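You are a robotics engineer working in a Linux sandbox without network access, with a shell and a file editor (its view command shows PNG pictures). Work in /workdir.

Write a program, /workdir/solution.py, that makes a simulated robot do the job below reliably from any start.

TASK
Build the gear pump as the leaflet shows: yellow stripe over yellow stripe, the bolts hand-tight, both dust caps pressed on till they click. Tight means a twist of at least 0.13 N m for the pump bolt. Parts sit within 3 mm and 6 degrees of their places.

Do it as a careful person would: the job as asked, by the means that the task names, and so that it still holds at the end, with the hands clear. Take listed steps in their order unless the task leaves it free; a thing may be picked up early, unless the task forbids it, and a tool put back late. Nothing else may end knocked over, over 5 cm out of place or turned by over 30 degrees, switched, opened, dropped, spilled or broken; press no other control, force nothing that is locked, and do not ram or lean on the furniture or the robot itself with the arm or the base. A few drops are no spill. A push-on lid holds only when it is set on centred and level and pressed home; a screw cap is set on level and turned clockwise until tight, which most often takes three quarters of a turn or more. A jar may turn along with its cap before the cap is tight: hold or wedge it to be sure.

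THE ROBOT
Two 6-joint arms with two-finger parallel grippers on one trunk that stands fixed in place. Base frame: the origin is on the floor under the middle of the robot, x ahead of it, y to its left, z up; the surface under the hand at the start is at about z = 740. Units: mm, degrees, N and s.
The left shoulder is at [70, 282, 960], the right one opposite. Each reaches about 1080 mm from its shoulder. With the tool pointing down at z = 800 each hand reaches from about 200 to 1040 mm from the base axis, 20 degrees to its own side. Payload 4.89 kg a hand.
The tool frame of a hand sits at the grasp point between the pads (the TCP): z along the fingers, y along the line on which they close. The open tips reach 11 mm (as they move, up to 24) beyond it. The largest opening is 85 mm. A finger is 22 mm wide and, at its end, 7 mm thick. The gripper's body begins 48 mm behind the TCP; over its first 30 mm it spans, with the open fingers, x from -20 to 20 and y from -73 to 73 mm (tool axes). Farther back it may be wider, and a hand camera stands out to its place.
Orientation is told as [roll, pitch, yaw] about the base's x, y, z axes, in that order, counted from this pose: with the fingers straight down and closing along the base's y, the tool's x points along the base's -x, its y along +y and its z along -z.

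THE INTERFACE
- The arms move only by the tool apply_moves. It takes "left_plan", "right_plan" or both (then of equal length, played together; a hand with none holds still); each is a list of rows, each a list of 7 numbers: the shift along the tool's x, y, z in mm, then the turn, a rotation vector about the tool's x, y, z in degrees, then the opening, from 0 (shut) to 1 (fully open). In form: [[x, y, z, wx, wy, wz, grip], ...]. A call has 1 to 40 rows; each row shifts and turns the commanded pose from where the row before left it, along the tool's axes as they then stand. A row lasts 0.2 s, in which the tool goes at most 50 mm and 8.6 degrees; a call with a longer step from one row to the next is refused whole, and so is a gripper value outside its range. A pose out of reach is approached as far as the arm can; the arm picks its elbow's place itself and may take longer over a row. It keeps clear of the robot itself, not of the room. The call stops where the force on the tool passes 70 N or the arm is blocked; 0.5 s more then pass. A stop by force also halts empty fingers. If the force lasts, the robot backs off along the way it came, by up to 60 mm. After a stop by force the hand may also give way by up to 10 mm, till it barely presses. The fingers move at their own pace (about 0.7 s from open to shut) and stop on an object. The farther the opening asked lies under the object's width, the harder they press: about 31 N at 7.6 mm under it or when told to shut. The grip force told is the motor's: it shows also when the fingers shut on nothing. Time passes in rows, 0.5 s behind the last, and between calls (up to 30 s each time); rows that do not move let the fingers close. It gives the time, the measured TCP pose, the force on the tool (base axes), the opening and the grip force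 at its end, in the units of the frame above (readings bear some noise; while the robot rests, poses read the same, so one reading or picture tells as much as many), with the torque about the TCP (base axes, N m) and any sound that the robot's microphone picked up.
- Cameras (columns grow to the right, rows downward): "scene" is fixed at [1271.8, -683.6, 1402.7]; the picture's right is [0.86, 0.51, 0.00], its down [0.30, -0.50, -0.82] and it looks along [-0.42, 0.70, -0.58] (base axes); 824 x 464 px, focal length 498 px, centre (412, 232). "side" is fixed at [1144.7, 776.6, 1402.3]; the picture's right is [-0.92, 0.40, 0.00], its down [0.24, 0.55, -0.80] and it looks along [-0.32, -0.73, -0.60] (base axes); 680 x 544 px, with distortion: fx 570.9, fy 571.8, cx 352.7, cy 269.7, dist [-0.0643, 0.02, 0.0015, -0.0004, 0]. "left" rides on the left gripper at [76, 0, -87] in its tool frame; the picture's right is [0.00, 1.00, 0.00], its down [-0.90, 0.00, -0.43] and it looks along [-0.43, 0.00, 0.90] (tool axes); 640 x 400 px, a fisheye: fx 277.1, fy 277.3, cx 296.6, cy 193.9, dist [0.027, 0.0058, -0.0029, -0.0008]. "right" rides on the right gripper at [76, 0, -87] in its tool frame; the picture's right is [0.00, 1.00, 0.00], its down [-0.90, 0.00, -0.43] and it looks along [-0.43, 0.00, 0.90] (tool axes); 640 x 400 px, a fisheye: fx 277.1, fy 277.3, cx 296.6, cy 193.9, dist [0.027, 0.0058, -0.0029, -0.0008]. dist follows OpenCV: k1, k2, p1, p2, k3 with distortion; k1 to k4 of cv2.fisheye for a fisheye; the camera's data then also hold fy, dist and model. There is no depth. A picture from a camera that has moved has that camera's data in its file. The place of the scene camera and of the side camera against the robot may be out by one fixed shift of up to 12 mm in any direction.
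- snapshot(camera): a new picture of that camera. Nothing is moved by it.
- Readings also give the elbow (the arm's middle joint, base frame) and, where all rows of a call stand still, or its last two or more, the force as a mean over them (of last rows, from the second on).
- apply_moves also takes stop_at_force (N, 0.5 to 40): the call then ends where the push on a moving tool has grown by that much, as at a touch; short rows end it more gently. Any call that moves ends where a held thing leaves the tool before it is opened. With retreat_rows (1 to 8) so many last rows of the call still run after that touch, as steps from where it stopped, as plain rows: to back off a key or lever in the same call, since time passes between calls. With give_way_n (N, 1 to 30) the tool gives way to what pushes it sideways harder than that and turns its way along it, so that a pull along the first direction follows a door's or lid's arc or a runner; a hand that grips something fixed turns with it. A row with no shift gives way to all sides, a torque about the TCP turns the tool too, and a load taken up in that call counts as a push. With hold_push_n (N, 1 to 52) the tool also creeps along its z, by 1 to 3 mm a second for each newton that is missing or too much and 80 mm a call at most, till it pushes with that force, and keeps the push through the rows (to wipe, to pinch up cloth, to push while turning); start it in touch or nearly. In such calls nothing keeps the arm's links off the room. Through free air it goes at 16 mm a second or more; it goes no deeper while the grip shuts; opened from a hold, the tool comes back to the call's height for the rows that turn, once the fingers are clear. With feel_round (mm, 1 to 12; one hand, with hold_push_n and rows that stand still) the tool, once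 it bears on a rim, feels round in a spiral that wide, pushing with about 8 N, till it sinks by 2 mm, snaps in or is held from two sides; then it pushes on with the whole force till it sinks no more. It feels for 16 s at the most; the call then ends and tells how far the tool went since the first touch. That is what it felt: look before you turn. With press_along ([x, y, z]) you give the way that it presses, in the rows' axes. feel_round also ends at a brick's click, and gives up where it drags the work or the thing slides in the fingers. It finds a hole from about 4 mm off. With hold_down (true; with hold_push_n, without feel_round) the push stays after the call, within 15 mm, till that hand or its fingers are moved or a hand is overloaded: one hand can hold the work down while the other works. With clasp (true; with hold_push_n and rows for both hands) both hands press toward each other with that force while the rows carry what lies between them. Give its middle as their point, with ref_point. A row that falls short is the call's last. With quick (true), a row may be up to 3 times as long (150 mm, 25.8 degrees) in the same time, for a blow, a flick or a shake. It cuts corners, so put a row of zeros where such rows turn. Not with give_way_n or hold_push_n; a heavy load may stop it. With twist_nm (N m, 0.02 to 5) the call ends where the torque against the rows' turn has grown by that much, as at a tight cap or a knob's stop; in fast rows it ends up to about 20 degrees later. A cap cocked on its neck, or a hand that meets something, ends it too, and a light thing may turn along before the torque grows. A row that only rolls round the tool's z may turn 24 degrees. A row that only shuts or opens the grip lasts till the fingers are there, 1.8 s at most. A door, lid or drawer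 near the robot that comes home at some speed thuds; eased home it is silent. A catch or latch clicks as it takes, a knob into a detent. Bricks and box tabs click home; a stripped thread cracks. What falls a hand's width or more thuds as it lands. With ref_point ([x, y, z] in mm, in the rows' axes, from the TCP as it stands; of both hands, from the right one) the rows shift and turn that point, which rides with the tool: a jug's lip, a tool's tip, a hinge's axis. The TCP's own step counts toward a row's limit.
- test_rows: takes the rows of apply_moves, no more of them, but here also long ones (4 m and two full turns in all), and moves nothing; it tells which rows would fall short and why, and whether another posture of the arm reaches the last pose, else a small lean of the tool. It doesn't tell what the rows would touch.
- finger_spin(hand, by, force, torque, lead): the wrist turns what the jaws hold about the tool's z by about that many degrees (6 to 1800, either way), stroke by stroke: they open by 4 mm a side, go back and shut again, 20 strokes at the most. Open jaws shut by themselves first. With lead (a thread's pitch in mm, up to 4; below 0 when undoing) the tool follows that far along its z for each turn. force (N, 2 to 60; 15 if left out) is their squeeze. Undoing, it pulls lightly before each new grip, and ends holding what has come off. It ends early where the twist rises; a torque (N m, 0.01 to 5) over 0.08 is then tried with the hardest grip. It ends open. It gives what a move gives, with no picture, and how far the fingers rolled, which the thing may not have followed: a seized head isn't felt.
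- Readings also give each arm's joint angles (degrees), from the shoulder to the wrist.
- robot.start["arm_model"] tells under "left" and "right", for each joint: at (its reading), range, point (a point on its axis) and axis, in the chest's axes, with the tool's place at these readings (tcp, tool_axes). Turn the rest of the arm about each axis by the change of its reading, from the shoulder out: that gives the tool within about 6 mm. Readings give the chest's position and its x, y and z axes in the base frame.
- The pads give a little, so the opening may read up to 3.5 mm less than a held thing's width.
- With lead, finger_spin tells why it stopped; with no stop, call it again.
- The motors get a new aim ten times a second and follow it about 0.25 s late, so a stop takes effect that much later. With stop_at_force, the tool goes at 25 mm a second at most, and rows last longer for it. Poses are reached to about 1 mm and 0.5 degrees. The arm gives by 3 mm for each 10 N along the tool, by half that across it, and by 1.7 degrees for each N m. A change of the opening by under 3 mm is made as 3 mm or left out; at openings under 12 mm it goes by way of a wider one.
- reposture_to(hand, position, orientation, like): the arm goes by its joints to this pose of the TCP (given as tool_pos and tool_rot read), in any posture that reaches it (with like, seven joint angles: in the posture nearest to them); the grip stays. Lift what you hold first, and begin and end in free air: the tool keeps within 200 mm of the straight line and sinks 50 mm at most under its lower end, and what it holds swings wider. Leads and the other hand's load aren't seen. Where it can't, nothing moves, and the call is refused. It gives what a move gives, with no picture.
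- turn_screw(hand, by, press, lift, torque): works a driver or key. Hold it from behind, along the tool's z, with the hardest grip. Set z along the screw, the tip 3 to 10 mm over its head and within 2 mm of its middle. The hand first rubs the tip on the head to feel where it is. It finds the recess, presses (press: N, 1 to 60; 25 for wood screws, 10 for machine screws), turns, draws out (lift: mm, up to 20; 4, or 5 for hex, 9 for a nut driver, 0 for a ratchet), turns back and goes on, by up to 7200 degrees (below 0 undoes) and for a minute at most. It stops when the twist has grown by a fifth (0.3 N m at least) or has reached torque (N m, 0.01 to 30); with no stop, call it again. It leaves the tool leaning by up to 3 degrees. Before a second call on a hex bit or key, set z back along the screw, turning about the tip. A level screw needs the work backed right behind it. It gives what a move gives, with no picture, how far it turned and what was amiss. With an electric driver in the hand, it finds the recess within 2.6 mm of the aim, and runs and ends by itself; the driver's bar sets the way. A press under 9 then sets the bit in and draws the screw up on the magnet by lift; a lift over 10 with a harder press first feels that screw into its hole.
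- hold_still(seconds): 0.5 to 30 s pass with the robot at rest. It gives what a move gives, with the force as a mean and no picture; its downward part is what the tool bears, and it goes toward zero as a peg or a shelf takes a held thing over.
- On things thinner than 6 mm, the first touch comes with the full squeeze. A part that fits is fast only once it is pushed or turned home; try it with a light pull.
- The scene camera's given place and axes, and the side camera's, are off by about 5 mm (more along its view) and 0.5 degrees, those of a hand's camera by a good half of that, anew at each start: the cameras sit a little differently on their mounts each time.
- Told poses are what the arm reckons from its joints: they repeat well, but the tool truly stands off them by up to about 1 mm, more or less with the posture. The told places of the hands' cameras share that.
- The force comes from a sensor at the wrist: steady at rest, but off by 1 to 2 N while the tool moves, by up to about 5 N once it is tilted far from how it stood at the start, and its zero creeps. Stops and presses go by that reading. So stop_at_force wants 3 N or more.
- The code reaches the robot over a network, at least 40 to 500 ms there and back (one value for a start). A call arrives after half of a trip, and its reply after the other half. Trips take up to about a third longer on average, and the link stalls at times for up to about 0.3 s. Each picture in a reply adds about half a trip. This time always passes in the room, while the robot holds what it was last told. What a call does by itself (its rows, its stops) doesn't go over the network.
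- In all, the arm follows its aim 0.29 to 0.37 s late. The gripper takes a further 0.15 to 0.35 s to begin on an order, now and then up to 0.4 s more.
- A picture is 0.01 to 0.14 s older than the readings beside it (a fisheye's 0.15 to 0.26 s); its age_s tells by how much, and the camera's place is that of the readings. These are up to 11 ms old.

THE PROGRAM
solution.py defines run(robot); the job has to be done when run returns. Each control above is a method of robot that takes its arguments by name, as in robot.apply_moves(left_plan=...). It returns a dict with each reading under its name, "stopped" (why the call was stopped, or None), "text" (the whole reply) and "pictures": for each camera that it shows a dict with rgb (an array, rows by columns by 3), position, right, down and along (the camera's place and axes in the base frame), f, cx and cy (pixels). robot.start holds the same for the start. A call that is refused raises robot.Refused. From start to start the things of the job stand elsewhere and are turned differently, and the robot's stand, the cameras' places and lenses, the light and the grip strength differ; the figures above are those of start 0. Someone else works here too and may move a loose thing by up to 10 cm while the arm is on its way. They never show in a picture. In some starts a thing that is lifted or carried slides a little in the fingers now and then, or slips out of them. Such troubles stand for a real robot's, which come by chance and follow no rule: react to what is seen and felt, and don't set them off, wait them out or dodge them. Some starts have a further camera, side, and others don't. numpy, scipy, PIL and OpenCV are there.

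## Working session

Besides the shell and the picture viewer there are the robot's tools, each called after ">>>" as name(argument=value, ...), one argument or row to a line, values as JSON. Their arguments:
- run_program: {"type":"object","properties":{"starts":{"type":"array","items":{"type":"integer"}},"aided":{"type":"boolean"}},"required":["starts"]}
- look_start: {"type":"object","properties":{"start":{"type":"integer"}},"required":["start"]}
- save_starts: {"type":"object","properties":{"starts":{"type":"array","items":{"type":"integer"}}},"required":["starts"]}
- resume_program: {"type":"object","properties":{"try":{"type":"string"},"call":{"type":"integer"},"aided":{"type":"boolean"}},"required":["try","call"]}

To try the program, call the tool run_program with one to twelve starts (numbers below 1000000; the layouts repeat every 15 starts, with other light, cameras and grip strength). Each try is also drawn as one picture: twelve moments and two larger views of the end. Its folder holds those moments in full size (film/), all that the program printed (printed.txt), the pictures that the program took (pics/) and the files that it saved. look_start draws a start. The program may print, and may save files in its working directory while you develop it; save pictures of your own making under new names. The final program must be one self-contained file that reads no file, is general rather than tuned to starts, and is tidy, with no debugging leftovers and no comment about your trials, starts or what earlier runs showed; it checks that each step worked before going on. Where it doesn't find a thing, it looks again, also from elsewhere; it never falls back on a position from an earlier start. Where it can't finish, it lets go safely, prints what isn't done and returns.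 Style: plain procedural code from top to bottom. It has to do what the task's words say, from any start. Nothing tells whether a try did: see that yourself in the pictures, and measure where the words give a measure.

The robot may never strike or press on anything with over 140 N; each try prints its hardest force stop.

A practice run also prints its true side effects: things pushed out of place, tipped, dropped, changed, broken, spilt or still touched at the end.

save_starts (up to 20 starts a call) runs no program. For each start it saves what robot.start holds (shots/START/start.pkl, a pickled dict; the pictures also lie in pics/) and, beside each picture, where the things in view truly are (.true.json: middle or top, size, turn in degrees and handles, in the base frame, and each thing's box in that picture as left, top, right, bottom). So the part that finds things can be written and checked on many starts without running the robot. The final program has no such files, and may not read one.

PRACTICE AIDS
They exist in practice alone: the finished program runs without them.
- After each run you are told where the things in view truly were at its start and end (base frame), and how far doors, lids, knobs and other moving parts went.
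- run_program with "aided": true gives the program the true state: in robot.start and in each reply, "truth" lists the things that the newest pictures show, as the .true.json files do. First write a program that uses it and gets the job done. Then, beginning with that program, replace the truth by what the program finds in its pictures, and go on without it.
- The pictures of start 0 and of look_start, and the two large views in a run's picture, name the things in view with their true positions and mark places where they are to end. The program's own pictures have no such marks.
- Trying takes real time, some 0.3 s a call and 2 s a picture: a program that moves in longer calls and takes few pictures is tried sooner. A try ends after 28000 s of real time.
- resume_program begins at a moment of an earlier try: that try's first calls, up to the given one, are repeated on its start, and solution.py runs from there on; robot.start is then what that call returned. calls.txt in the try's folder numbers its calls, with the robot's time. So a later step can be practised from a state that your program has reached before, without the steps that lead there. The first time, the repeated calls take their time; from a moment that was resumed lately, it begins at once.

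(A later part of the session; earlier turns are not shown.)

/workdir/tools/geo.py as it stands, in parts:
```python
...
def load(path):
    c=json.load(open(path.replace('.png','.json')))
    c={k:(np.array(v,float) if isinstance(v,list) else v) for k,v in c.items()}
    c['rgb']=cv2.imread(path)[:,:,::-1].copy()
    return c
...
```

```bash
cd /workdir; cat tools/devhooks.py build.py tools/lg.sh tools/vs.py tools/dev.py tools/t10.py; nproc; free -g
```

```text
# ---- development hooks
import os, sys, json, pickle, time, traceback
np.set_printoptions(precision=2, suppress=True, linewidth=200)
DEV = {"calls": 0, "last_move": 0, "log": None, "truth": [], "n": 0, "troubles": [], "pics": 0}
NAMES = {'bronze bushing': 'bushing', 'dowel pin': 'dowel', 'gear housing': 'housing', 'pump cover': 'cover', 'blue dust cap': 'blue cap', 'red dust cap': 'red cap', 'pump bolt': 'bolt'}


def log(*a):
    if DEV["log"] is None:
        DEV["log"] = open("log.txt", "a")
    print("%4d %6.0f" % (DEV["calls"], world["reply"].get("t", 0)), *a, file=DEV["log"], flush=True)


class Watch:
    def __init__(self, robot):
        self.robot, self.start, self.Refused = robot, robot.start, robot.Refused

    def __getattr__(self, name):
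        def call(**k):
            DEV["calls"] += 1
            r = getattr(self.robot, name)(**k)
            if name == "apply_moves":
                DEV["last_move"] = DEV["calls"]
            if name == "snapshot":
                DEV["pics"] += 1
            if r.get("truth"):
                DEV["truth"] = r["truth"]
            if r.get("heard") or (r.get("stopped") and not k.get("stop_at_force")) or (r.get("stopped") and "push" not in r["stopped"] and "force" not in r["stopped"]):
                log("   !!", name, "stopped:", r.get("stopped"), "heard:", r.get("heard"))
            odd = {key: v for key, v in r.items() if "reach" in key or "short" in key}
            if odd:
                log("   !!", odd)
            return r
        return call


def watch(robot):
    return Watch(robot)


def true_near(thing):
    T = DEV["truth"]
    T = T.get("things", []) if isinstance(T, dict) else T
    T = [t for t in T if isinstance(t, dict) and NAMES.get(t.get("name"), t.get("name")) == thing["kind"] and "centre" in t]
    return "true " + str(min((np.array(t["centre"]) for t in T), key=lambda c: length(c - middle_of(thing)))) if T else ""


def log_true(thing, tool, pose):
    T = DEV["truth"]
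    T = T.get("things", []) if isinstance(T, dict) else T
    T = [t for t in T if NAMES.get(t.get("name"), t.get("name")) == thing["kind"]]
    mid = carry(tool @ pose, thing["middle"])
    if T:
        t = min(T, key=lambda t: length(np.array(t["centre"]) - mid))
        off = np.array(t["centre"]) - mid
        log("   true in hand: world", off, "tool", off @ tool[:3, :3], "tilt", t["tilt"], "SLID" if 1.9 < length(off) < 40 else "")


def log_trouble():
    tb = traceback.extract_tb(sys.exc_info()[2])
    text = str(sys.exc_info()[1]) + " @ " + ">".join(f.name for f in tb[1:])
    DEV["troubles"].append((len(STEPS) - len(world["steps"]), text))
    log("  TROUBLE", text)


def log_map():
    for t in world["things"]:
        log("  map", t["kind"], middle_of(t), "%.0f" % yaw_of(t["pose"]), "%.2f" % t.get("score", 0))


def keep_view(view, thing, pose, name):
    points = outline_of(thing, pose, eye_of(view), [])[0]
    if not len(points):
        return
    uv = project(view, carry(pose, points))
    c, h = (uv.min(0) + uv.max(0)) / 2, (uv.max(0) - uv.min(0)).max() / 2 + 12
    s = 200 / h
    M = np.array([[s, 0, -(c[0] - h) * s], [0, s, -(c[1] - h) * s]])
    im = cv2.warpAffine(np.ascontiguousarray(np.clip(view["rgb"] * (105, 125, 110), 0, 255).astype(np.uint8)[:, :, ::-1]), M, (400, 400), flags=cv2.INTER_CUBIC)
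    for q in uv @ M[:, :2].T + M[:, 2]:
        cv2.circle(im, (int(round(q[0])), int(round(q[1]))), 1, (255, 0, 255), -1)
    cv2.imwrite("v%04d_%s_%s.jpg" % (DEV["calls"], name, thing["kind"].replace(" ", "")), im)


def state():
    return {k: v for k, v in world.items() if k not in ("robot", "reply")}


def checkpoint():
    n = len(STEPS) - len(world["steps"])
    if DEV["last_move"] != DEV["calls"]:
        play(world["busy"] or "left", [world["aim"][world["busy"] or "left"]])
    pickle.dump((state(), DEV["calls"]), open("w%02d.pkl" % n, "wb"))
    log("STEP", n, world["steps"][0][0], "cpu %.0f" % time.process_time())
    if n == DEV.get("stop"):
        raise Trouble("dev stop")


def resumed():
    if os.path.exists("/workdir/dev.json"):
        DEV.update(json.load(open("/workdir/dev.json")))
    if world["reply"].get("t", 0) < 1:
        return False
    saved, DEV["calls"] = pickle.load(open(DEV["resume"], "rb"))
    DEV["last_move"] = DEV["calls"]
    world.update(saved)
    return True


def summary():
    log("END", len(world["steps"]), "left; pics", DEV["pics"], "cpu %.0f" % time.process_time())


_look = look


def look(hand):
    view = _look(hand)
    DEV["n"] += 1
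    pickle.dump({"hand": hand, "tool": tool_pose(hand), "width": opening(hand), "state": state(), "truth": DEV["truth"]}, open("s%04d.pkl" % DEV["calls"], "wb"))
    return view
"""python build.py [final]: concatenates src into solution.py"""
import glob, sys
text = "".join(open(f).read() for f in sorted(glob.glob("/workdir/src/[0-9]*.py")))
if "final" in sys.argv:
    text = "".join(line for line in text.splitlines(True) if not line.rstrip().endswith("# DEV"))
else:
    text += open("/workdir/tools/devhooks.py").read()
compile(text, "solution.py", "exec")
open("/workdir/solution.py", "w").write(text)
print(len(text.splitlines()), "lines")
#!/bin/bash
# lg.sh RUNDIR [grep -v pattern]: compact log
grep -v -E "guess|  map |slip |fit gripped|joint 6 at its end${2:+|$2}" runs/$1/log.txt | sed -E 's/stopped in row [0-9]+ \((left|right) hand\): //; s/the force on the tool changed by as much.*/STOP/; s/; the commanded pose.{0,40}//; s/ +/ /g; s/\[ /[/g; s/ \]/]/g' | cut -c1-${W:-170}
"""vs.py RUN pattern [pattern...]: contact sheet of kept views"""
import sys, glob, cv2, numpy as np, os
fs=[]
for p in sys.argv[1:]:
    fs+=sorted(glob.glob('/workdir/runs/'+p))
S=int(os.environ.get('S',250)); C=int(os.environ.get('C',6))
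ims=[]
for f in fs:
    im=cv2.resize(cv2.imread(f),(S,S),interpolation=cv2.INTER_AREA); cv2.putText(im,f.split('/')[3][4:].replace('start','')+' '+os.path.basename(f)[1:-4],(2,12),0,0.42,(255,255,255),1); ims.append(im)
while len(ims)%C: ims.append(np.zeros((S,S,3),np.uint8))
cv2.imwrite('/workdir/view/a.png',np.vstack([np.hstack(ims[i:i+C]) for i in range(0,len(ims),C)])); print(len(fs))
"""offline access to the program's parts"""
import glob, json, os, sys, pickle, time
import numpy as np, cv2
np.set_printoptions(precision=2,suppress=True,linewidth=150)
sys.path.insert(0,'/workdir/tools')
from sheet import sheet
for f in sorted(glob.glob('/workdir/src/[0-9]*.py')): exec(compile(open(f).read(),f,'exec'))
world.update(mount={'left':np.eye(4),'right':np.eye(4)},things=[],held=None,busy=None,sounds='',pump={});world['ruled out']=[];world['failed']=[]
def log(*a): print(*a)
def keep_view(*a): pass
NOM=np.eye(4); NOM[:3]=np.array([[0,1,0],[-.9030,0,-.4297],[-.4297,0,.9030],[76.2,0,-86.9]]).T
def loadview(path,width=85):
    c=json.load(open(path.replace('.png','.json'))); c['rgb']=cv2.imread(path)[:,:,::-1].copy()
    T=np.eye(4); T[:3]=np.array([c[k] for k in ('right','down','along','position')]).T
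    v=make_view('left' if 'left' in path else 'right',c,T@np.linalg.inv(NOM),width); v['raw']=c['rgb']; v['path']=path
    return v
def overlay(view,items,scale=5,size=None,px=200):
    uv=np.vstack([project(view,carry(p,o[:,:3])) for p,o in items]); c=(uv.min(0)+uv.max(0))/2
    h=size or int((uv.max(0)-uv.min(0)).max()/2+8); scale=scale if size else px/h
    M=np.array([[scale,0,-(c[0]-h)*scale],[0,scale,-(c[1]-h)*scale]])
    im=cv2.warpAffine(np.ascontiguousarray(view['raw'][:,:,::-1]),M,(int(2*h*scale),int(2*h*scale)),flags=cv2.INTER_CUBIC)
    for q in uv@M[:,:2].T+M[:,2]: cv2.circle(im,(int(round(q[0])),int(round(q[1]))),1,(255,0,255),-1)
    return im
NAMES={'bronze bushing':'bushing','dowel pin':'dowel','gear housing':'housing','pump cover':'cover','blue dust cap':'blue cap','red dust cap':'red cap','pump bolt':'bolt'}
def truths(s):
    return [dict(t,name=NAMES.get(t['name'],t['name'])) for t in json.load(open(f'/workdir/shots/{s%15}/pics/000_scene.true.json'))['things']]
from t4 import *
def scene(s):
    world.update(pickle.load(open(f'data/map{s}.pkl','rb'))); P=truepump(s)
    keep=[t for t in world['things'] if t['kind'] in('leaflet','leaflet foot','clutter','bolt')]
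    T=[make_thing('base',P),make_thing('tall rack',P@flat(-213,110,0)),make_thing('low rack',P@flat(200,90,0))]; world['things']=keep+T
    for t in truths(s):
        k=t['name']
        if k in COUNTS and k!='bolt':
            T.append(candidate(k,'upright',740+SHELVES.get(k,0),flat(*t['centre'][:2],740+SHELVES.get(k,0),t['yaw'])))
            if k=='wear plate': T.append(make_thing('plate stand',flat(*t['centre'][:2],740,t['yaw'])))
    world['things']=keep+T; world['pump']={h:P for h in SIDE}; world['cover shift']=np.eye(4); world['steps']=list(STEPS)
    world['aim']={h:flat(600,520*SIDE[h],1090)@DOWN for h in SIDE}
def desc(T):
    j=T[:3,2]; return f"tilt {np.degrees(np.arccos(-j[2]))*(-1 if T[2,0]>0 else 1):.0f}"
def sim(th0,step):
    o=''
    try:
      for k in range(5):
        t1=time.time(); th,p=plan_move(th0,step); g=p['grip']; h=p['hand']
        o+=(' ['+th['kind']+']' if th is not th0 else '')+f" {h[0]}{desc(p['from']@g['tool'])[4:]}/{p['cost']:.1f}"+('>' if p['way'] else '')+(f'({time.time()-t1:.0f}s)' if time.time()-t1>3.5 else '')
        a=p['from']@g['tool']@frame((0,0,-55)); r=find_route(h,world['aim'][h],a,hand_balls(g['open']),obstacles(h))
        if r is None: o+=' NOROUTE1'
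        b=raised(p['to'],25 if p['way'] else step[2]-step[1][2]+10)@g['tool']
        sk=carry(inverse(g['tool']),skin_of(th['kind'])); balls=np.vstack([hand_balls(g['width']),np.c_[sk,0*sk[:,0]]])
        st=raised(p['from']@g['tool'],35)
        if not np.isfinite(joints_for(h,st)).all(): st=a
        r=find_route(h,st,b,balls,obstacles(h,th))
        if r is None: o+=' NOROUTE2'
        world['aim'][h]=raised(b,20) if np.isfinite(joints_for(h,raised(b,20))).all() else b
        if p['way']: th.update(pose=p['to'],way=p['way'],floor=740)
        if th is th0 and (not p['way'] or not step): break
    except Trouble as e: o+=' TROUBLE '+str(e)
    return o
if __name__=='__main__':
  for s in map(int,sys.argv[1:]):
    scene(s); out=[]; t0=time.time()
    for th in loose(*COUNTS):
        if th['floor']==740 and gets_out_of_reach(th): out.append('EARLY '+th['kind']+sim(th,None))
    for step in STEPS:
        th=min(loose(step[0]),key=lambda t:least_cost(pick_options(t)))
        o=step[0]+sim(th,step); world['steps'].pop(0)
        th.update(pose=seat_pose('left',step),fitted=True,way='upright')
        if any(k in o for k in('>','NO','TROU','(')) or float(o.split('/')[-1])>5: out.append(o)
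        if step[0]=='bolt': th['pose']=raised(th['pose'],-6)
    print(s,f'{time.time()-t0:.0f}s','; '.join(out),flush=True)
2
               total        used        free      shared  buff/cache   available
Mem:               3           0           3           0           0           3
Swap:              0           0           0
```

```bash
cd /workdir; for s in 6 8 9; do echo "=== $s"; tools/lg.sh 017_start$s | awk '/STEP 1[1-6]/{p=1} p' | grep -n -E "STEP|spin|touch|TROUBLE|!!" | head -40; done
```

```text
=== 6
1: 371 691 STEP 11 bolt cpu 62
9: 394 744 touch right over -1.0
10: 398 750 !! finger_spin stopped: the grip shut on nothing heard: None
11: 398 843 spin [-1.68 0.55 1.06] 0.0 {'stopped': 'the grip shut on nothing', 't': 842.6, 'fingers rolled': 1035.0, 'strokes': 8}
12: 401 850 touch right over -5.8
13: 404 856 touch right over -5.8
14: 408 862 !! finger_spin stopped: the jaws are shut, and hold nothing heard: None
15: 408 865 spin [-0.68 -0.05 0.46] 0.0 {'stopped': 'the jaws are shut, and hold nothing', 't': 864.8, 'fingers rolled': 0.0, 'strokes': 0}
16: 411 871 touch right over -5.8
17: 414 877 touch right over -5.6
18: 418 883 !! finger_spin stopped: the jaws are shut, and hold nothing heard: None
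19: 418 886 spin [-0.58 -0.25 0.66] 0.0 {'stopped': 'the jaws are shut, and hold nothing', 't': 885.7, 'fingers rolled': 0.0, 'strokes': 0}
20: 421 892 touch right over -5.7
21: 424 898 touch right over -5.6
22: 428 903 !! finger_spin stopped: the grip shut on nothing heard: None
23: 428 906 spin [0.52 -0.05 0.66] 0.0 {'stopped': 'the grip shut on nothing', 't': 905.7, 'fingers rolled': 0.0, 'strokes': 0}
24: 431 912 touch right over -5.7
25: 434 918 touch right over -5.7
26: 438 924 !! finger_spin stopped: the grip shut on nothing heard: None
27: 438 926 spin [-0.68 -0.15 0.66] 0.0 {'stopped': 'the grip shut on nothing', 't': 926.5, 'fingers rolled': 0.0, 'strokes': 0}
28: 441 933 touch right over -5.7
29: 444 939 touch right over -5.7
30: 448 944 !! finger_spin stopped: the jaws are shut, and hold nothing heard: None
31: 448 947 spin [0.02 0.05 0.86] 0.0 {'stopped': 'the jaws are shut, and hold nothing', 't': 947.3, 'fingers rolled': 0.0, 'strokes': 0}
32: 451 954 touch right over -5.7
33: 454 960 touch right over -5.7
34: 458 965 !! finger_spin stopped: the jaws are shut, and hold nothing heard: None
35: 458 968 spin [-0.18 -0.65 0.66] 0.0 {'stopped': 'the jaws are shut, and hold nothing', 't': 968.2, 'fingers rolled': 0.0, 'strokes': 0}
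36: 461 974 touch right over -5.6
37: 464 981 touch right over -5.6
38: 468 986 !! finger_spin stopped: the jaws are shut, and hold nothing heard: None
39: 468 989 spin [-0.18 0.15 0.36] 0.0 {'stopped': 'the jaws are shut, and hold nothing', 't': 988.8, 'fingers rolled': 0.0, 'strokes': 0}
40: 471 995 touch right over -5.7
41: 474 1001 touch right over -5.6
42: 478 1006 !! finger_spin stopped: the grip shut on nothing heard: None
43: 478 1008 spin [-0.48 -0.15 0.66] 0.0 {'stopped': 'the grip shut on nothing', 't': 1008.3, 'fingers rolled': 0.0, 'strokes': 0}
44: 481 1014 touch right over -5.6
45: 484 1021 touch right over -5.7
46: 488 1026 !! finger_spin stopped: the jaws are shut, and hold nothing heard: None
47: 488 1029 spin [-0.08 -0.05 0.66] 0.0 {'stopped': 'the jaws are shut, and hold nothing', 't': 1029.3, 'fingers rolled': 0.0, 'strokes': 0}
=== 8
1: 369 763 STEP 11 bolt cpu 59
9: 392 822 touch right over -0.2
10: 396 890 spin [0.13 -0.01 -3.73] 26.0 {'stopped': None, 't': 890.3, 'fingers rolled': 1060.0, 'strokes': 7}
11: 397 890 !! finger_spin stopped: the twist at the wrist rose to the torque asked for heard: None
12: 397 935 spin [-0.07 -0.11 -5.23] 26.0 {'stopped': 'the twist at the wrist rose to the torque asked for', 't': 935.0, 'fingers rolled': 383.0, 'strokes': 5}
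13: 400 942 touch right over -6.1
15: 405 950 STEP 12 bolt cpu 63
25: 432 1015 touch left over -0.4
26: 436 1084 spin [-0.22 -0.12 -2.66] 26.0 {'stopped': None, 't': 1084.5, 'fingers rolled': 1060.0, 'strokes': 7}
27: 437 1084 !! finger_spin stopped: it turns too hard, or the strokes slip, at about 0.05 N m heard: None
28: 437 1114 spin [-0.22 -0.02 1.74] 26.0 {'stopped': 'it turns too hard, or the strokes slip, at about 0.05 N m', 't': 1114.5, 'fingers rolled': 119.0, 'strokes': 3}
29: 440 1122 touch left over -5.3
30: 443 1128 touch left over -5.2
31: 447 1134 !! finger_spin stopped: the grip shut on nothing heard: None
32: 447 1136 spin [-0.16 0.08 1.04] 0.0 {'stopped': 'the grip shut on nothing', 't': 1136.2, 'fingers rolled': 0.0, 'strokes': 0}
33: 450 1143 touch left over -5.0
34: 453 1149 touch left over -5.0
35: 457 1156 !! finger_spin stopped: the grip shut on nothing heard: None
36: 457 1159 spin [0.14 -0.42 1.04] 0.0 {'stopped': 'the grip shut on nothing', 't': 1159.0, 'fingers rolled': 0.0, 'strokes': 0}
37: 460 1166 touch left over -5.1
38: 463 1172 touch left over -5.1
39: 467 1178 !! finger_spin stopped: the grip shut on nothing heard: None
40: 467 1180 spin [0.14 -0.02 0.94] 0.0 {'stopped': 'the grip shut on nothing', 't': 1180.2, 'fingers rolled': 0.0, 'strokes': 0}
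41: 470 1187 touch left over -5.4
42: 473 1194 touch left over -5.3
43: 477 1199 !! finger_spin stopped: the grip shut on nothing heard: None
44: 477 1202 spin [-0.56 -0.02 0.94] 0.0 {'stopped': 'the grip shut on nothing', 't': 1201.8, 'fingers rolled': 0.0, 'strokes': 0}
45: 480 1208 touch left over -5.2
46: 483 1215 touch left over -5.4
47: 487 1221 !! finger_spin stopped: the jaws are shut, and hold nothing heard: None
48: 487 1224 spin [-0.16 0.18 0.94] 0.0 {'stopped': 'the jaws are shut, and hold nothing', 't': 1223.9, 'fingers rolled': 0.0, 'strokes': 0}
49: 490 1231 touch left over -5.2
50: 493 1237 touch left over -5.1
51: 497 1243 !! finger_spin stopped: the grip shut on nothing heard: None
52: 497 1245 spin [-0.76 0.48 1.04] 0.0 {'stopped': 'the grip shut on nothing', 't': 1245.4, 'fingers rolled': 0.0, 'strokes': 0}
53: 500 1252 touch left over -5.1
54: 503 1258 touch left over -4.9
55: 507 1264 !! finger_spin stopped: the grip shut on nothing heard: None
56: 507 1266 spin [-0.56 0.18 0.74] 0.0 {'stopped': 'the grip shut on nothing', 't': 1266.5, 'fingers rolled': 0.0, 'strokes': 0}
57: 510 1273 touch left over -5.0
=== 9
1: 390 771 STEP 11 bolt cpu 59
9: 412 818 touch left over -0.2
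10: 416 823 !! finger_spin stopped: the grip shut on nothing heard: None
11: 416 865 spin [-0.47 -1.18 4.19] 0.0 {'stopped': 'the grip shut on nothing', 't': 864.8, 'fingers rolled': 429.0, 'strokes': 4}
12: 419 871 touch left over -2.2
13: 422 877 touch left over -2.0
14: 426 882 !! finger_spin stopped: the grip shut on nothing heard: None
15: 426 901 spin [0.23 -0.18 3.49] 0.0 {'stopped': 'the grip shut on nothing', 't': 900.6, 'fingers rolled': 61.0, 'strokes': 2}
16: 429 908 touch left over -2.5
17: 432 914 touch left over -2.5
18: 436 919 !! finger_spin stopped: the grip shut on nothing heard: None
19: 436 949 spin [-0.57 0.02 2.89] 0.0 {'stopped': 'the grip shut on nothing', 't': 948.9, 'fingers rolled': 198.0, 'strokes': 3}
20: 439 956 touch left over -3.4
21: 442 962 touch left over -3.3
22: 446 967 !! finger_spin stopped: the grip shut on nothing heard: None
23: 446 970 spin [-0.67 -0.38 2.79] 0.0 {'stopped': 'the grip shut on nothing', 't': 969.6, 'fingers rolled': 0.0, 'strokes': 0}
24: 449 976 touch left over -3.5
25: 452 982 touch left over -3.3
26: 456 987 !! finger_spin stopped: the grip shut on nothing heard: None
27: 456 1038 spin [0.33 -0.58 2.19] 0.0 {'stopped': 'the grip shut on nothing', 't': 1038.2, 'fingers rolled': 143.0, 'strokes': 5}
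28: 459 1044 touch left over -4.2
29: 462 1051 touch left over -4.2
30: 466 1056 !! finger_spin stopped: the grip shut on nothing heard: None
31: 466 1074 spin [-0.87 0.62 1.59] 0.0 {'stopped': 'the grip shut on nothing', 't': 1073.8, 'fingers rolled': 29.0, 'strokes': 1}
32: 469 1081 touch left over -4.0
33: 472 1087 touch left over -4.1
34: 476 1093 !! finger_spin stopped: the jaws are shut, and hold nothing heard: None
35: 476 1096 spin [-0.87 -0.18 1.69] 0.0 {'stopped': 'the jaws are shut, and hold nothing', 't': 1095.7, 'fingers rolled': 0.0, 'strokes': 0}
36: 479 1102 touch left over -4.4
37: 482 1108 touch left over -4.3
38: 486 1114 !! finger_spin stopped: the jaws are shut, and hold nothing heard: None
39: 486 1117 spin [-0.37 -0.08 1.69] 0.0 {'stopped': 'the jaws are shut, and hold nothing', 't': 1116.8, 'fingers rolled': 0.0, 'strokes': 0}
40: 489 1123 touch left over -4.3
41: 492 1129 touch left over -4.5
42: 496 1135 !! finger_spin stopped: the grip shut on nothing heard: None
43: 496 1137 spin [-0.77 -0.08 1.69] 0.0 {'stopped': 'the grip shut on nothing', 't': 1137.1, 'fingers rolled': 0.0, 'strokes': 0}
44: 499 1143 touch left over -4.4
45: 502 1149 touch left over -4.4
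46: 506 1154 !! finger_spin stopped: the grip shut on nothing heard: None
47: 506 1157 spin [-0.87 -0.18 1.99] 0.0 {'stopped': 'the grip shut on nothing', 't': 1157.4, 'fingers rolled': 0.0, 'strokes': 0}
```

```bash
cd /workdir; for s in 0 2 5 6 7 8 9 10 11 13; do echo "=== $s"; grep -E "TROUBLE|SLID|left the tool|END" runs/017_start$s/log.txt | cut -c1-170 | head -24; done
```

```text
=== 0
 270    573    !! apply_moves stopped: stopped in row 5 (left hand): the held thing left the tool; the commanded pose is now the measured one heard: None
 270    577   TROUBLE the hand is caught @ place_part>move_part>pick>draw_back
 271    577    !! apply_moves stopped: stopped in row 1 (left hand): the held thing left the tool; the commanded pose is now the measured one heard: None
 271    578   TROUBLE the hand is caught @ recover>draw_back
 289    617    true in hand: world [ 0.31  0.39 -5.8 ] tool [-3.07 -0.32  4.94] tilt 2 SLID
 360    778    !! apply_moves stopped: stopped in row 6 (left hand): the held thing left the tool; the commanded pose is now the measured one heard: None
 360    780   TROUBLE the arm was stopped on its way @ place_part>move_part>insert>travel
 612   1633    !! apply_moves stopped: stopped in row 14 (left hand): the held thing left the tool; the commanded pose is now the measured one heard: None
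 612   1637   TROUBLE the arm was stopped on its way @ place_part>move_part>insert>travel
 631   1674   TROUBLE no grip on the bolt @ place_part>move_part>plan_move
 632   1676   TROUBLE no grip on the bolt @ place_part>move_part>plan_move
 633   1678   TROUBLE no grip on the bolt @ place_part>move_part>plan_move
 634   1680   TROUBLE no grip on the bolt @ place_part>move_part>plan_move
 635   1681   TROUBLE no grip on the bolt @ place_part>move_part>plan_move
 636   1683   TROUBLE no grip on the bolt @ place_part>move_part>plan_move
 637   1684   TROUBLE no grip on the bolt @ place_part>move_part>plan_move
 638   1686   TROUBLE no grip on the bolt @ place_part>move_part>plan_move
 639   1688   TROUBLE no grip on the bolt @ place_part>move_part>plan_move
 640   1689   TROUBLE no grip on the bolt @ place_part>move_part>plan_move
 641   1691   TROUBLE no grip on the bolt @ place_part>move_part>plan_move
 642   1693   TROUBLE no grip on the bolt @ place_part>move_part>plan_move
 643   1694   TROUBLE too many attempts @ build>do_step
 645   1702 END 3 left; pics 140 cpu 94
=== 2
 593   1655 END 0 left; pics 111 cpu 93
=== 5
 101    192   TROUBLE no grip on the bolt @ move_part>plan_move
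 102    194   TROUBLE no grip on the bolt @ move_part>plan_move
 103    196   TROUBLE no grip on the bolt @ move_part>plan_move
 521   1287   TROUBLE the bolt does not go in @ place_part>move_part>insert
 616   1481   TROUBLE the bolt does not go in @ place_part>move_part>insert
 722   1712   TROUBLE the bolt does not go in @ place_part>move_part>insert
 827   1920   TROUBLE the bolt does not go in @ place_part>move_part>insert
 932   2146   TROUBLE the bolt does not go in @ place_part>move_part>insert
1023   2328   TROUBLE the bolt does not go in @ place_part>move_part>insert
1083   2579   TROUBLE no grip on the bolt @ place_part>move_part>plan_move
1084   2581   TROUBLE no grip on the bolt @ place_part>move_part>plan_move
1085   2582   TROUBLE no grip on the bolt @ place_part>move_part>plan_move
1086   2584   TROUBLE no grip on the bolt @ place_part>move_part>plan_move
1087   2585   TROUBLE no grip on the bolt @ place_part>move_part>plan_move
1088   2587   TROUBLE no grip on the bolt @ place_part>move_part>plan_move
1089   2588   TROUBLE no grip on the bolt @ place_part>move_part>plan_move
1090   2590   TROUBLE no grip on the bolt @ place_part>move_part>plan_move
1091   2591   TROUBLE no grip on the bolt @ place_part>move_part>plan_move
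1092   2593   TROUBLE no grip on the bolt @ place_part>move_part>plan_move
1093   2594   TROUBLE no grip on the bolt @ place_part>move_part>plan_move
1094   2596   TROUBLE no grip on the bolt @ place_part>move_part>plan_move
1095   2597   TROUBLE no grip on the bolt @ place_part>move_part>plan_move
1096   2599   TROUBLE no grip on the bolt @ place_part>move_part>plan_move
1097   2600   TROUBLE too many attempts @ build>do_step
=== 6
 249    447    true in hand: world [-0.29  2.03 -0.59] tool [ 1.71 -0.29  1.24] tilt 0 SLID
 532   1133   TROUBLE too many attempts @ build>do_step
 533   1138 END 6 left; pics 84 cpu 71
=== 7
 347    714    !! apply_moves stopped: stopped in row 20 (left hand): the held thing left the tool; the commanded pose is now the measured one heard: None
 347    720   TROUBLE the arm was stopped on its way @ place_part>move_part>set_down>travel
 420    842   TROUBLE no cover is to be seen @ place_part
 484    955   TROUBLE no cover is to be seen @ place_part
 547   1068   TROUBLE no cover is to be seen @ place_part
 611   1181   TROUBLE no cover is to be seen @ place_part
 677   1296   TROUBLE no cover is to be seen @ place_part
 740   1409   TROUBLE no cover is to be seen @ place_part
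 803   1521   TROUBLE no cover is to be seen @ place_part
 867   1634   TROUBLE no cover is to be seen @ place_part
 931   1747   TROUBLE no cover is to be seen @ place_part
 996   1861   TROUBLE no cover is to be seen @ place_part
1062   1976   TROUBLE no cover is to be seen @ place_part
1125   2088   TROUBLE no cover is to be seen @ place_part
1188   2201   TROUBLE no cover is to be seen @ place_part
1189   2205   TROUBLE too many attempts @ build>do_step
1190   2210 END 7 left; pics 338 cpu 109
=== 8
 152    297    true in hand: world [-0.52  2.17  0.2 ] tool [-2.17  0.52 -0.19] tilt 0 SLID
 425    994    true in hand: world [ 0.34 -0.31 -2.04] tool [-1.83 -0.33  0.97] tilt 0 SLID
 528   1309    !! apply_moves stopped: stopped in row 1 (left hand): the held thing left the tool; the commanded pose is now the measured one heard: None
 528   1310   TROUBLE the hand is caught @ finish_part>tighten>draw_back
 559   1378   TROUBLE too many attempts @ build>do_step
 561   1384 END 5 left; pics 90 cpu 73
=== 9
 248    458    true in hand: world [-0.32 -2.41 -4.41] tool [0.02 0.31 5.03] tilt 0 SLID
 517   1178    !! apply_moves stopped: stopped in row 1 (left hand): the held thing left the tool; the commanded pose is now the measured one heard: None
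 517   1179   TROUBLE the hand is caught @ finish_part>tighten>draw_back
 525   1192    !! apply_moves stopped: stopped in row 3 (left hand): the held thing left the tool; the commanded pose is now the measured one heard: None
 525   1193   TROUBLE the hand is caught @ finish_part>tighten>draw_back
 546   1234   TROUBLE too many attempts @ build>do_step
 547   1239 END 6 left; pics 84 cpu 68
=== 10
 451   1192    !! apply_moves stopped: stopped in row 10 (right hand): the held thing left the tool; the commanded pose is now the measured one heard: None
 451   1194   TROUBLE the arm was stopped on its way @ place_part>move_part>insert>travel
 606   1778 END 0 left; pics 120 cpu 93
=== 11
 352    682    !! apply_moves stopped: stopped in row 9 (right hand): the held thing left the tool; the commanded pose is now the measured one heard: thud
 352    685   TROUBLE the arm was stopped on its way @ place_part>move_part>insert>travel
 462    880   TROUBLE no bushing is to be seen @ place_part
 546   1034   TROUBLE no bushing is to be seen @ place_part
 631   1192   TROUBLE no bushing is to be seen @ place_part
 714   1348   TROUBLE no bushing is to be seen @ place_part
 808   1521   TROUBLE no bushing is to be seen @ place_part
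 902   1699   TROUBLE no bushing is to be seen @ place_part
 977   1835   TROUBLE no bushing is to be seen @ place_part
1072   2015   TROUBLE no bushing is to be seen @ place_part
1136   2122   TROUBLE no place to look from @ place_part>search_everywhere>confirm>looks_at
1227   2295   TROUBLE no bushing is to be seen @ place_part
1320   2469   TROUBLE no bushing is to be seen @ place_part
1385   2577   TROUBLE no place to look from @ place_part>search_everywhere>confirm>looks_at
1459   2717   TROUBLE no bushing is to be seen @ place_part
1460   2718   TROUBLE too many attempts @ build>do_step
1462   2724 END 8 left; pics 421 cpu 183
=== 13
 590   1700 END 0 left; pics 114 cpu 102
```

```bash
cd /workdir; ls runs/017_start9 | grep -v -E '^(s|v|w)[0-9]' ; sed -n 405,420p runs/017_start9/calls.txt | cut -c1-260; python - <<'E'
import json
T=json.load(open('shots/9/pics/000_scene.true.json'))
for t in T['things']: print({k:v for k,v in t.items() if k!='box'})
E
for s in 0 2 5 6 8 9 10 13; do echo "== $s"; grep -E " spin " runs/017_start$s/log.txt | head -9 | sed -E "s/'stopped': //; s/'t': [0-9.]+, //; s/the twist at the wrist rose to the torque asked for/TWIST/; s/ +/ /g" | cut -c1-140; done
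```

```text
calls.txt
film
film.png
log.txt
pics
printed.txt
solution.py
405 798.9 s snapshot
406 800.3 s apply_moves
407 801.2 s apply_moves
408 806.8 s apply_moves
409 808.1 s apply_moves
410 810.7 s apply_moves
411 814.8 s apply_moves
412 817.7 s apply_moves
413 819.5 s apply_moves
414 820.6 s apply_moves
415 822.8 s apply_moves
416 864.8 s finger_spin
417 866.8 s apply_moves
418 868.0 s apply_moves
419 871.1 s apply_moves
420 872.9 s apply_moves
{'name': 'bronze bushing', 'centre': [844.0, -91.0, 750.0], 'size': [20.0, 20.0, 20.0], 'yaw': -172.0, 'tilt': 0, 'foot_top_z': [740.0, 760.0]}
{'name': 'bronze bushing', 'centre': [983.0, -18.0, 750.0], 'size': [20.0, 20.0, 20.0], 'yaw': 48.0, 'tilt': 0, 'foot_top_z': [740.0, 760.0]}
{'name': 'bronze bushing', 'centre': [599.0, -189.0, 750.0], 'size': [20.0, 20.0, 20.0], 'yaw': -130.0, 'tilt': 0, 'foot_top_z': [740.0, 760.0]}
{'name': 'bronze bushing', 'centre': [908.0, -103.0, 750.0], 'size': [20.0, 20.0, 20.0], 'yaw': 59.0, 'tilt': 0, 'foot_top_z': [740.0, 760.0]}
{'name': 'dowel pin', 'centre': [750.0, -131.0, 799.0], 'size': [8.0, 8.0, 50.0], 'yaw': 90.0, 'tilt': 0, 'foot_top_z': [774.0, 824.0]}
{'name': 'dowel pin', 'centre': [750.0, -91.0, 799.0], 'size': [8.0, 8.0, 50.0], 'yaw': 90.0, 'tilt': 0, 'foot_top_z': [774.0, 824.0]}
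{'name': 'drive gear', 'centre': [851.0, -337.0, 790.0], 'size': [36.0, 34.0, 100.0], 'yaw': 85.0, 'tilt': 0, 'foot_top_z': [740.0, 840.0]}
{'name': 'idler gear', 'centre': [750.0, -181.0, 813.0], 'size': [36.0, 34.0, 62.0], 'yaw': 90.0, 'tilt': 0, 'foot_top_z': [782.0, 844.0]}
{'name': 'wear plate', 'centre': [836.0, -232.0, 753.0], 'size': [108.0, 58.0, 8.0], 'yaw': 94.0, 'tilt': 0, 'foot_top_z': [749.0, 757.0]}
{'name': 'gear housing', 'centre': [986.0, 205.0, 751.0], 'size': [108.0, 58.0, 22.0], 'yaw': 129.0, 'tilt': 0, 'foot_top_z': [740.0, 762.0]}
{'name': 'pump cover', 'centre': [868.0, 247.0, 761.0], 'size': [108.0, 58.0, 42.0], 'yaw': -80.0, 'tilt': 0, 'foot_top_z': [740.0, 782.0]}
{'name': 'blue dust cap', 'centre': [699.0, 167.0, 749.0], 'size': [23.0, 23.0, 18.0], 'yaw': 44.0, 'tilt': 0, 'foot_top_z': [740.0, 758.0]}
{'name': 'red dust cap', 'centre': [707.0, 255.0, 749.0], 'size': [18.0, 18.0, 18.0], 'yaw': 23.0, 'tilt': 0, 'foot_top_z': [740.0, 758.0]}
{'name': 'pump bolt', 'centre': [878.0, 350.0, 747.0], 'size': [20.0, 20.0, 76.0], 'yaw': 96.0, 'tilt': 85, 'foot_top_z': [733.0, 762.0]}
{'name': 'pump bolt', 'centre': [681.0, 354.0, 747.0], 'size': [20.0, 20.0, 76.0], 'yaw': 122.0, 'tilt': 85, 'foot_top_z': [733.0, 762.0]}
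{'name': 'pump bolt', 'centre': [994.0, 418.0, 747.0], 'size': [20.0, 20.0, 76.0], 'yaw': 51.0, 'tilt': 85, 'foot_top_z': [733.0, 762.0]}
== 0
 504 1145 spin [ 0.62 -0.3 -2.44] 29.1 {None, 'fingers rolled': 1050.0, 'strokes': 7}
 505 1190 spin [ 0.42 -0.3 -4.64] 26.0 {'TWIST', 'fingers rolled': 409.0, 'strokes': 5}
 540 1331 spin [-0.76 -0.32 -4.71] 26.0 {None, 'fingers rolled': 1050.0, 'strokes': 7}
 541 1376 spin [-0.66 -0.42 -6.71] 26.0 {'TWIST', 'fingers rolled': 384.0, 'strokes': 5}
 575 1515 spin [ 0.1 -0.32 -3.12] 26.0 {None, 'fingers rolled': 1050.0, 'strokes': 7}
 576 1559 spin [ 0.4 -0.82 -4.82] 26.0 {'TWIST', 'fingers rolled': 384.0, 'strokes': 5}
== 2
 416 891 spin [-0.28 1.29 -2.84] 25.9 {None, 'fingers rolled': 1050.0, 'strokes': 7}
 417 944 spin [-0.98 1.29 -5.04] 26.5 {'TWIST', 'fingers rolled': 382.0, 'strokes': 6}
 453 1085 spin [ 0.12 0.05 -3.84] 29.2 {None, 'fingers rolled': 1060.0, 'strokes': 7}
 454 1140 spin [-0.08 1.45 -4.64] 26.5 {'TWIST', 'fingers rolled': 407.0, 'strokes': 6}
 487 1269 spin [-0.62 0.8 -4.34] 29.2 {None, 'fingers rolled': 1040.0, 'strokes': 7}
 488 1324 spin [-0.12 1.7 -5.74] 29.2 {'TWIST', 'fingers rolled': 432.0, 'strokes': 6}
 537 1487 spin [-0.71 0.54 -4.34] 28.1 {None, 'fingers rolled': 1040.0, 'strokes': 7}
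 538 1540 spin [-0.31 1.14 -5.94] 26.8 {'TWIST', 'fingers rolled': 382.0, 'strokes': 6}
== 5
 382 829 spin [ 0.2 -0.38 -5.52] 29.2 {None, 'fingers rolled': 1050.0, 'strokes': 7}
 383 876 spin [-0.4 -0.28 -6.32] 28.8 {'TWIST', 'fingers rolled': 424.0, 'strokes': 5}
 417 1029 spin [-0. -0.46 -4.92] 29.2 {None, 'fingers rolled': 1050.0, 'strokes': 7}
 418 1077 spin [ 0.8 -0.66 -7.02] 28.8 {'TWIST', 'fingers rolled': 424.0, 'strokes': 5}
1074 2517 spin [ 0.57 -0.52 -5.12] 28.8 {None, 'hardest press of base, trunk or arm so far': '98 N', 'stops so far': 130, 'fingers rolled': 
1075 2563 spin [ 0.77 -0.42 -6.62] 29.2 {'TWIST', 'hardest press of base, trunk or arm so far': '98 N', 'stops so far': 130, 'fingers rolled
== 6
 398 843 spin [-1.68 0.55 1.06] 0.0 {'the grip shut on nothing', 'fingers rolled': 1035.0, 'strokes': 8}
 408 865 spin [-0.68 -0.05 0.46] 0.0 {'the jaws are shut, and hold nothing', 'fingers rolled': 0.0, 'strokes': 0}
 418 886 spin [-0.58 -0.25 0.66] 0.0 {'the jaws are shut, and hold nothing', 'fingers rolled': 0.0, 'strokes': 0}
 428 906 spin [ 0.52 -0.05 0.66] 0.0 {'the grip shut on nothing', 'fingers rolled': 0.0, 'strokes': 0}
 438 926 spin [-0.68 -0.15 0.66] 0.0 {'the grip shut on nothing', 'fingers rolled': 0.0, 'strokes': 0}
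 448 947 spin [0.02 0.05 0.86] 0.0 {'the jaws are shut, and hold nothing', 'fingers rolled': 0.0, 'strokes': 0}
 458 968 spin [-0.18 -0.65 0.66] 0.0 {'the jaws are shut, and hold nothing', 'fingers rolled': 0.0, 'strokes': 0}
 468 989 spin [-0.18 0.15 0.36] 0.0 {'the jaws are shut, and hold nothing', 'fingers rolled': 0.0, 'strokes': 0}
 478 1008 spin [-0.48 -0.15 0.66] 0.0 {'the grip shut on nothing', 'fingers rolled': 0.0, 'strokes': 0}
== 8
 396 890 spin [ 0.13 -0.01 -3.73] 26.0 {None, 'fingers rolled': 1060.0, 'strokes': 7}
 397 935 spin [-0.07 -0.11 -5.23] 26.0 {'TWIST', 'fingers rolled': 383.0, 'strokes': 5}
 436 1084 spin [-0.22 -0.12 -2.66] 26.0 {None, 'fingers rolled': 1060.0, 'strokes': 7}
 437 1114 spin [-0.22 -0.02 1.74] 26.0 {'it turns too hard, or the strokes slip, at about 0.05 N m', 'fingers rolled': 119.0, 'strokes': 3}
 447 1136 spin [-0.16 0.08 1.04] 0.0 {'the grip shut on nothing', 'fingers rolled': 0.0, 'strokes': 0}
 457 1159 spin [ 0.14 -0.42 1.04] 0.0 {'the grip shut on nothing', 'fingers rolled': 0.0, 'strokes': 0}
 467 1180 spin [ 0.14 -0.02 0.94] 0.0 {'the grip shut on nothing', 'fingers rolled': 0.0, 'strokes': 0}
 477 1202 spin [-0.56 -0.02 0.94] 0.0 {'the grip shut on nothing', 'fingers rolled': 0.0, 'strokes': 0}
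 487 1224 spin [-0.16 0.18 0.94] 0.0 {'the jaws are shut, and hold nothing', 'fingers rolled': 0.0, 'strokes': 0}
== 9
 416 865 spin [-0.47 -1.18 4.19] 0.0 {'the grip shut on nothing', 'fingers rolled': 429.0, 'strokes': 4}
 426 901 spin [ 0.23 -0.18 3.49] 0.0 {'the grip shut on nothing', 'fingers rolled': 61.0, 'strokes': 2}
 436 949 spin [-0.57 0.02 2.89] 0.0 {'the grip shut on nothing', 'fingers rolled': 198.0, 'strokes': 3}
 446 970 spin [-0.67 -0.38 2.79] 0.0 {'the grip shut on nothing', 'fingers rolled': 0.0, 'strokes': 0}
 456 1038 spin [ 0.33 -0.58 2.19] 0.0 {'the grip shut on nothing', 'fingers rolled': 143.0, 'strokes': 5}
 466 1074 spin [-0.87 0.62 1.59] 0.0 {'the grip shut on nothing', 'fingers rolled': 29.0, 'strokes': 1}
 476 1096 spin [-0.87 -0.18 1.69] 0.0 {'the jaws are shut, and hold nothing', 'fingers rolled': 0.0, 'strokes': 0}
 486 1117 spin [-0.37 -0.08 1.69] 0.0 {'the jaws are shut, and hold nothing', 'fingers rolled': 0.0, 'strokes': 0}
 496 1137 spin [-0.77 -0.08 1.69] 0.0 {'the grip shut on nothing', 'fingers rolled': 0.0, 'strokes': 0}
== 10
 376 837 spin [-1.68 1.16 -3.01] 29.3 {None, 'fingers rolled': 1050.0, 'strokes': 7}
 377 885 spin [-0.38 0.96 -4.31] 29.5 {'TWIST', 'fingers rolled': 405.0, 'strokes': 5}
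 413 1032 spin [-0.85 1.24 -3.21] 29.3 {None, 'fingers rolled': 1050.0, 'strokes': 7}
 414 1111 spin [ 0.05 1.04 -4.51] 29.3 {'TWIST', 'fingers rolled': 601.0, 'strokes': 9}
 495 1342 spin [-1.72 0.97 -4.18] 28.0 {None, 'fingers rolled': 1060.0, 'strokes': 7}
 496 1397 spin [-1.62 0.77 -5.28] 26.5 {'TWIST', 'fingers rolled': 379.0, 'strokes': 6}
 548 1585 spin [-0.98 1.1 -2.71] 29.3 {None, 'fingers rolled': 1060.0, 'strokes': 7}
 549 1641 spin [-0.68 1.4 -3.61] 26.7 {'TWIST', 'fingers rolled': 405.0, 'strokes': 6}
== 13
 423 954 spin [-0.78 -0.29 -4.07] 26.9 {None, 'fingers rolled': 1050.0, 'strokes': 7}
 424 1000 spin [-1.28 -0.39 -5.87] 26.0 {'TWIST', 'fingers rolled': 408.0, 'strokes': 5}
 460 1144 spin [-0.85 -0.54 -4.07] 26.0 {None, 'fingers rolled': 1050.0, 'strokes': 7}
 461 1188 spin [-0.75 -0.54 -5.27] 26.0 {'TWIST', 'fingers rolled': 383.0, 'strokes': 5}
 495 1329 spin [-0.38 -0.31 -3.75] 26.0 {None, 'fingers rolled': 1040.0, 'strokes': 7}
 496 1375 spin [-0.88 -0.21 -5.35] 26.0 {'TWIST', 'fingers rolled': 408.0, 'strokes': 5}
 532 1524 spin [-1.04 -0.42 -4.07] 26.0 {None, 'fingers rolled': 1060.0, 'strokes': 7}
 533 1569 spin [-0.64 -0.42 -5.57] 26.0 {'TWIST', 'fingers rolled': 383.0, 'strokes': 5}
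```

```bash
cd /workdir; stat -c '%y %n' runs/017_start0/solution.py runs/017_start*/log.txt runs/017_start0/w00.pkl| cut -c12-19,36-; grep -n "  map " runs/017_start5/log.txt | cut -c1-100; W=210 tools/lg.sh 017_start5 | sed -n '4,16p'; W=210 tools/lg.sh 017_start5 | awk '/STEP 13/{p=1} p' | head -50
```

```text
01:18:02 runs/017_start0/solution.py
01:46:00 runs/017_start0/log.txt
01:51:44 runs/017_start10/log.txt
01:55:55 runs/017_start11/log.txt
01:51:33 runs/017_start13/log.txt
01:51:02 runs/017_start2/log.txt
02:26:03 runs/017_start5/log.txt
01:37:21 runs/017_start6/log.txt
01:48:37 runs/017_start7/log.txt
01:40:30 runs/017_start8/log.txt
01:40:22 runs/017_start9/log.txt
01:21:27 runs/017_start0/w00.pkl
4:  98    168   map leaflet foot [1160.   98.  743.] -90 0.48
5:  98    168   map leaflet [1150.72   98.92  877.  ] -90 0.00
6:  98    168   map base [840.07  99.77 771.05] -90 0.57
7:  98    168   map low rack [ 930.79 -104.91  762.5 ] 90 0.69
8:  98    168   map tall rack [950.17 314.89 770.  ] 90 0.69
9:  98    168   map wear plate [862.04 389.82 753.  ] 90 0.78
10:  98    168   map housing [827.26 -92.19 751.  ] 36 0.79
11:  98    168   map cover [1119.56 -301.86  761.  ] -157 0.37
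12:  98    168   map plate stand [862.04 389.82 744.25] 90 0.00
13:  98    168   map clutter [1202. -457.  865.] 90 0.00
14:  98    168   map clutter [1205.  662.  865.] 90 0.00
15:  98    168   map idler gear [950.67 331.89 813.  ] 0 0.48
16:  98    168   map dowel [950.67 280.89 799.  ] 0 0.32
17:  98    168   map dowel [950.67 240.39 799.  ] 0 0.28
18:  98    168   map red cap [ 847.94 -196.32  749.  ] 0 0.60
19:  98    168   map blue cap [665.07 -93.15 749.  ] 0 0.64
20:  98    168   map bushing [888.08 295.21 750.  ] 0 0.50
21:  98    168   map bushing [718.7  228.73 750.  ] 0 0.34
22:  98    168   map bushing [707.03 181.65 750.  ] 0 0.31
23:  98    168   map bushing [1045.16  178.79  750.  ] 0 0.29
24:  98    168   map bolt [706.63  -6.13 747.78] -120 0.57
25:  98    168   map bolt [840.8  195.21 750.39] -40 0.54
26:  98    168   map bolt [923.84 164.5  747.78] -48 0.52
27:  98    168   map bolt [1012.02   79.96  747.78] 168 0.47
28:  98    168   map drive gear [761.61 291.43 790.  ] 0 0.47
 98 168 plan bolt [1012.02 79.96 747.78] left tilt 30 cost 11.0 lying [689. 417.09 744.6]
 101 192 close in 55.0 lying [1011.7 80.2 747.78] moved 0.8 0.8 true [924. 165. 747.]
 101 192 TROUBLE no grip on the bolt @ move_part>plan_move
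 102 194 TROUBLE no grip on the bolt @ move_part>plan_move
 103 196 TROUBLE no grip on the bolt @ move_part>plan_move
 104 197 STEP 0 bushing cpu 31
 104 197 plan bushing [707.03 181.65 750.] left tilt 10 cost 1.4 None [840.07 115.27 790.05]
 107 207 close in 55.0 upright [706.81 181.7 750.] moved 0.2 0.0 true [707. 183. 750.]
 110 212 close in 22 upright [706.6 181.67 750.] moved 0.4 0.0 true [707. 183. 750.]
 112 216 gripped 20.2 [0.6 -1.2 1.2]
 118 224 in hand [-0.03 -0. -0. -0.07 -0.03] 0.78 wide [0.25 -0.25 0.02 -2.58 0.03] 0.82 width 20.2
 118 224 true in hand: world [-0.09 0.53 -0.09] tool [-0.5 0.22 0.01] tilt 0 
 121 228 felt left 0.5 force [-0.8 -0.5 -0.9] moment [0.08 0.02 -0.01] off [-0.2 -0.6] None
 426 1093 STEP 13 bolt cpu 68
 426 1093 plan bolt [923.84 164.5 747.78] left tilt 0 cost 7.1 None [820.63 58.22 802.05]
 429 1100 close in 55.0 lying [923.61 164.76 747.78] moved 0.5 0.5 true [924. 165. 747.]
 432 1104 close in 22 lying [923.44 164.52 747.78] moved 0.4 0.1 true [924. 165. 747.]
 434 1109 gripped 9.4 [-0.7 -0.8 0.]
 440 1121 in hand [-0.19 -0.02 0.01 0.1 0.46] 0.72 wide [0.31 0.02 0.67 -4.02 0.37] 0.59 width 9.4
 440 1121 true in hand: world [0.21 0.87 -0.55] tool [0.54 0.87 0.25] tilt 0 
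 443 1123 !! apply_moves stopped: the arm was blocked (forearm on something outside)
 443 1129 felt left 16.3 force [-4.6 -0.7 0.4] moment [0.04 0.28 0.12] off [-0.51 0.04] the arm was blocked (forearm on something outside)
 444 1129 !! apply_moves stopped: the arm was blocked (forearm on something outside)
 444 1130 feel_round [-0.01 -0.06 16.56] {'stopped': 'the arm was blocked (forearm on something outside)'the left forearm leant on something, up to 75 N': '', 'hardest press of base, trunk or arm so far': '79 N
 447 1132 !! apply_moves stopped: the arm was blocked (forearm on something outside)
 447 1135 felt left 16.4 force [-0.1 -0.2 -1.2] moment [0.07 -0.06 0.15] off [0.09 -0.06] the arm was blocked (forearm on something outside)
 448 1139 circle [1.29 -0.66 16.66] [-0.6 0.8 -1.4]
 450 1140 !! apply_moves stopped: the arm was blocked (forearm on something outside)
 450 1142 felt left 16.5 force [-0.3 0.5 -0.3] moment [0.07 0.08 0.07] off [1.89 0.81] the arm was blocked (forearm on something outside)
 451 1142 !! apply_moves stopped: the arm was blocked (forearm on something outside)
 451 1144 feel_round [1.89 0.01 19.86] {'stopped': 'the arm was blocked (forearm on something outside)'the left forearm leant on something, up to 83 N': '', 'hardest press of base, trunk or arm so far': '80 N',
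 454 1149 felt left 13.3 force [3.3 -0.9 0.2] moment [0.04 -0.05 0.16] off [0.99 0.21] STOP
 455 1149 !! apply_moves stopped: the arm was blocked (forearm on something outside)
 455 1151 feel_round [1.69 0.11 14.96] {'stopped': 'the arm was blocked (forearm on something outside)'the left forearm leant on something, up to 76 N': '', 'hardest press of base, trunk or arm so far': '80 N',
 458 1155 felt left 12.0 force [0.1 0.2 -0.3] moment [0.07 0.06 0.1] off [0.69 -0.39] STOP
 459 1159 circle [0.59 -0.59 12.76] [0.4 0.6 -0.6]
 461 1160 !! apply_moves stopped: the arm was blocked (forearm on something outside)
 461 1162 felt left 16.1 force [-0.7 0.3 -0.7] moment [0.07 0.01 0.08] off [0.92 0.01] the arm was blocked (forearm on something outside)
 462 1162 !! apply_moves stopped: the arm was blocked (forearm on something outside)
 462 1164 feel_round [1.32 -0.09 17.76] {'stopped': 'the arm was blocked (forearm on something outside)'the left forearm leant on something, up to 79 N': '', 'hardest press of base, trunk or arm so far': '84 N'
 465 1168 felt left 14.7 force [0.1 -0.5 0.] moment [0.07 0.11 0.2] off [0.82 0.11] STOP
 466 1172 circle [0.02 0.21 14.16] [0.5 -0.2 -0.4]
 468 1175 felt left 14.8 force [-0.3 1.5 -0.6] moment [0.05 0.05 -0.09] off [0.64 0.04] STOP
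 469 1178 circle [-0.16 0.34 14.66] [-0.1 0.4 -1.1]
 471 1181 felt left 13.3 force [1.3 0. -0.9] moment [0.05 -0.06 0.12] off [-0.24 0.28] STOP
 472 1181 !! apply_moves stopped: the arm was blocked (forearm on something outside)
 472 1184 circle [-0.64 0.28 15.86] [0.4 -0.4 -0.6]
 475 1188 in hand [-0.16 -0.01 -0.01 0.05 0.2] 0.77 wide [-0.03 -0.06 0.67 3.29 0.21] 0.86 width 8.6
 475 1188 true in hand: world [-0.08 -0.31 0.05] tool [-0.04 -0.32 -0.09] tilt 2 
 478 1190 !! apply_moves stopped: the arm was blocked (forearm on something outside)
 478 1196 felt left 14.9 force [-5.6 -1. -1.8] moment [0.05 0.37 0.1] off [0.79 0.44] the arm was blocked (forearm on something outside)
 479 1196 !! apply_moves stopped: the arm was blocked (forearm on something outside)
 479 1198 feel_round [0.69 0.64 17.96] {'stopped': 'the arm was blocked (forearm on something outside)'the left forearm leant on something, up to 77 N': '', 'hardest press of base, trunk or arm so far': '84 N',
 482 1200 !! apply_moves stopped: the arm was blocked (forearm on something outside)
 482 1203 felt left 17.1 force [-4. -1. -1.6] moment [0.06 0.15 0.11] off [0.89 0.44] the arm was blocked (forearm on something outside)
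 483 1206 circle [1.09 0.24 17.16] [-0.1 -0.2 -0.6]
 485 1207 !! apply_moves stopped: the arm was blocked (forearm on something outside)
 485 1209 felt left 18.9 force [0.5 -0.3 -0.8] moment [0.06 0.06 0.06] off [1.5 0.38] the arm was blocked (forearm on something outside)
 486 1209 !! apply_moves stopped: the arm was blocked (forearm on something outside)
 486 1211 feel_round [1.9 0.08 22.06] {'stopped': 'the arm was blocked (forearm on something outside)'the left forearm leant on something, up to 79 N': '', 'hardest press of base, trunk or arm so far': '84 N', 
 489 1213 !! apply_moves stopped: the arm was blocked (forearm on something outside)
 489 1217 felt left 26.9 force [0.3 -0.4 -0.8] moment [0.07 0.05 0.08] off [2. 0.68] the arm was blocked (forearm on something outside)
 490 1221 circle [2. 0.88 26.86] [-0.4 -0.8 -0.9]
```

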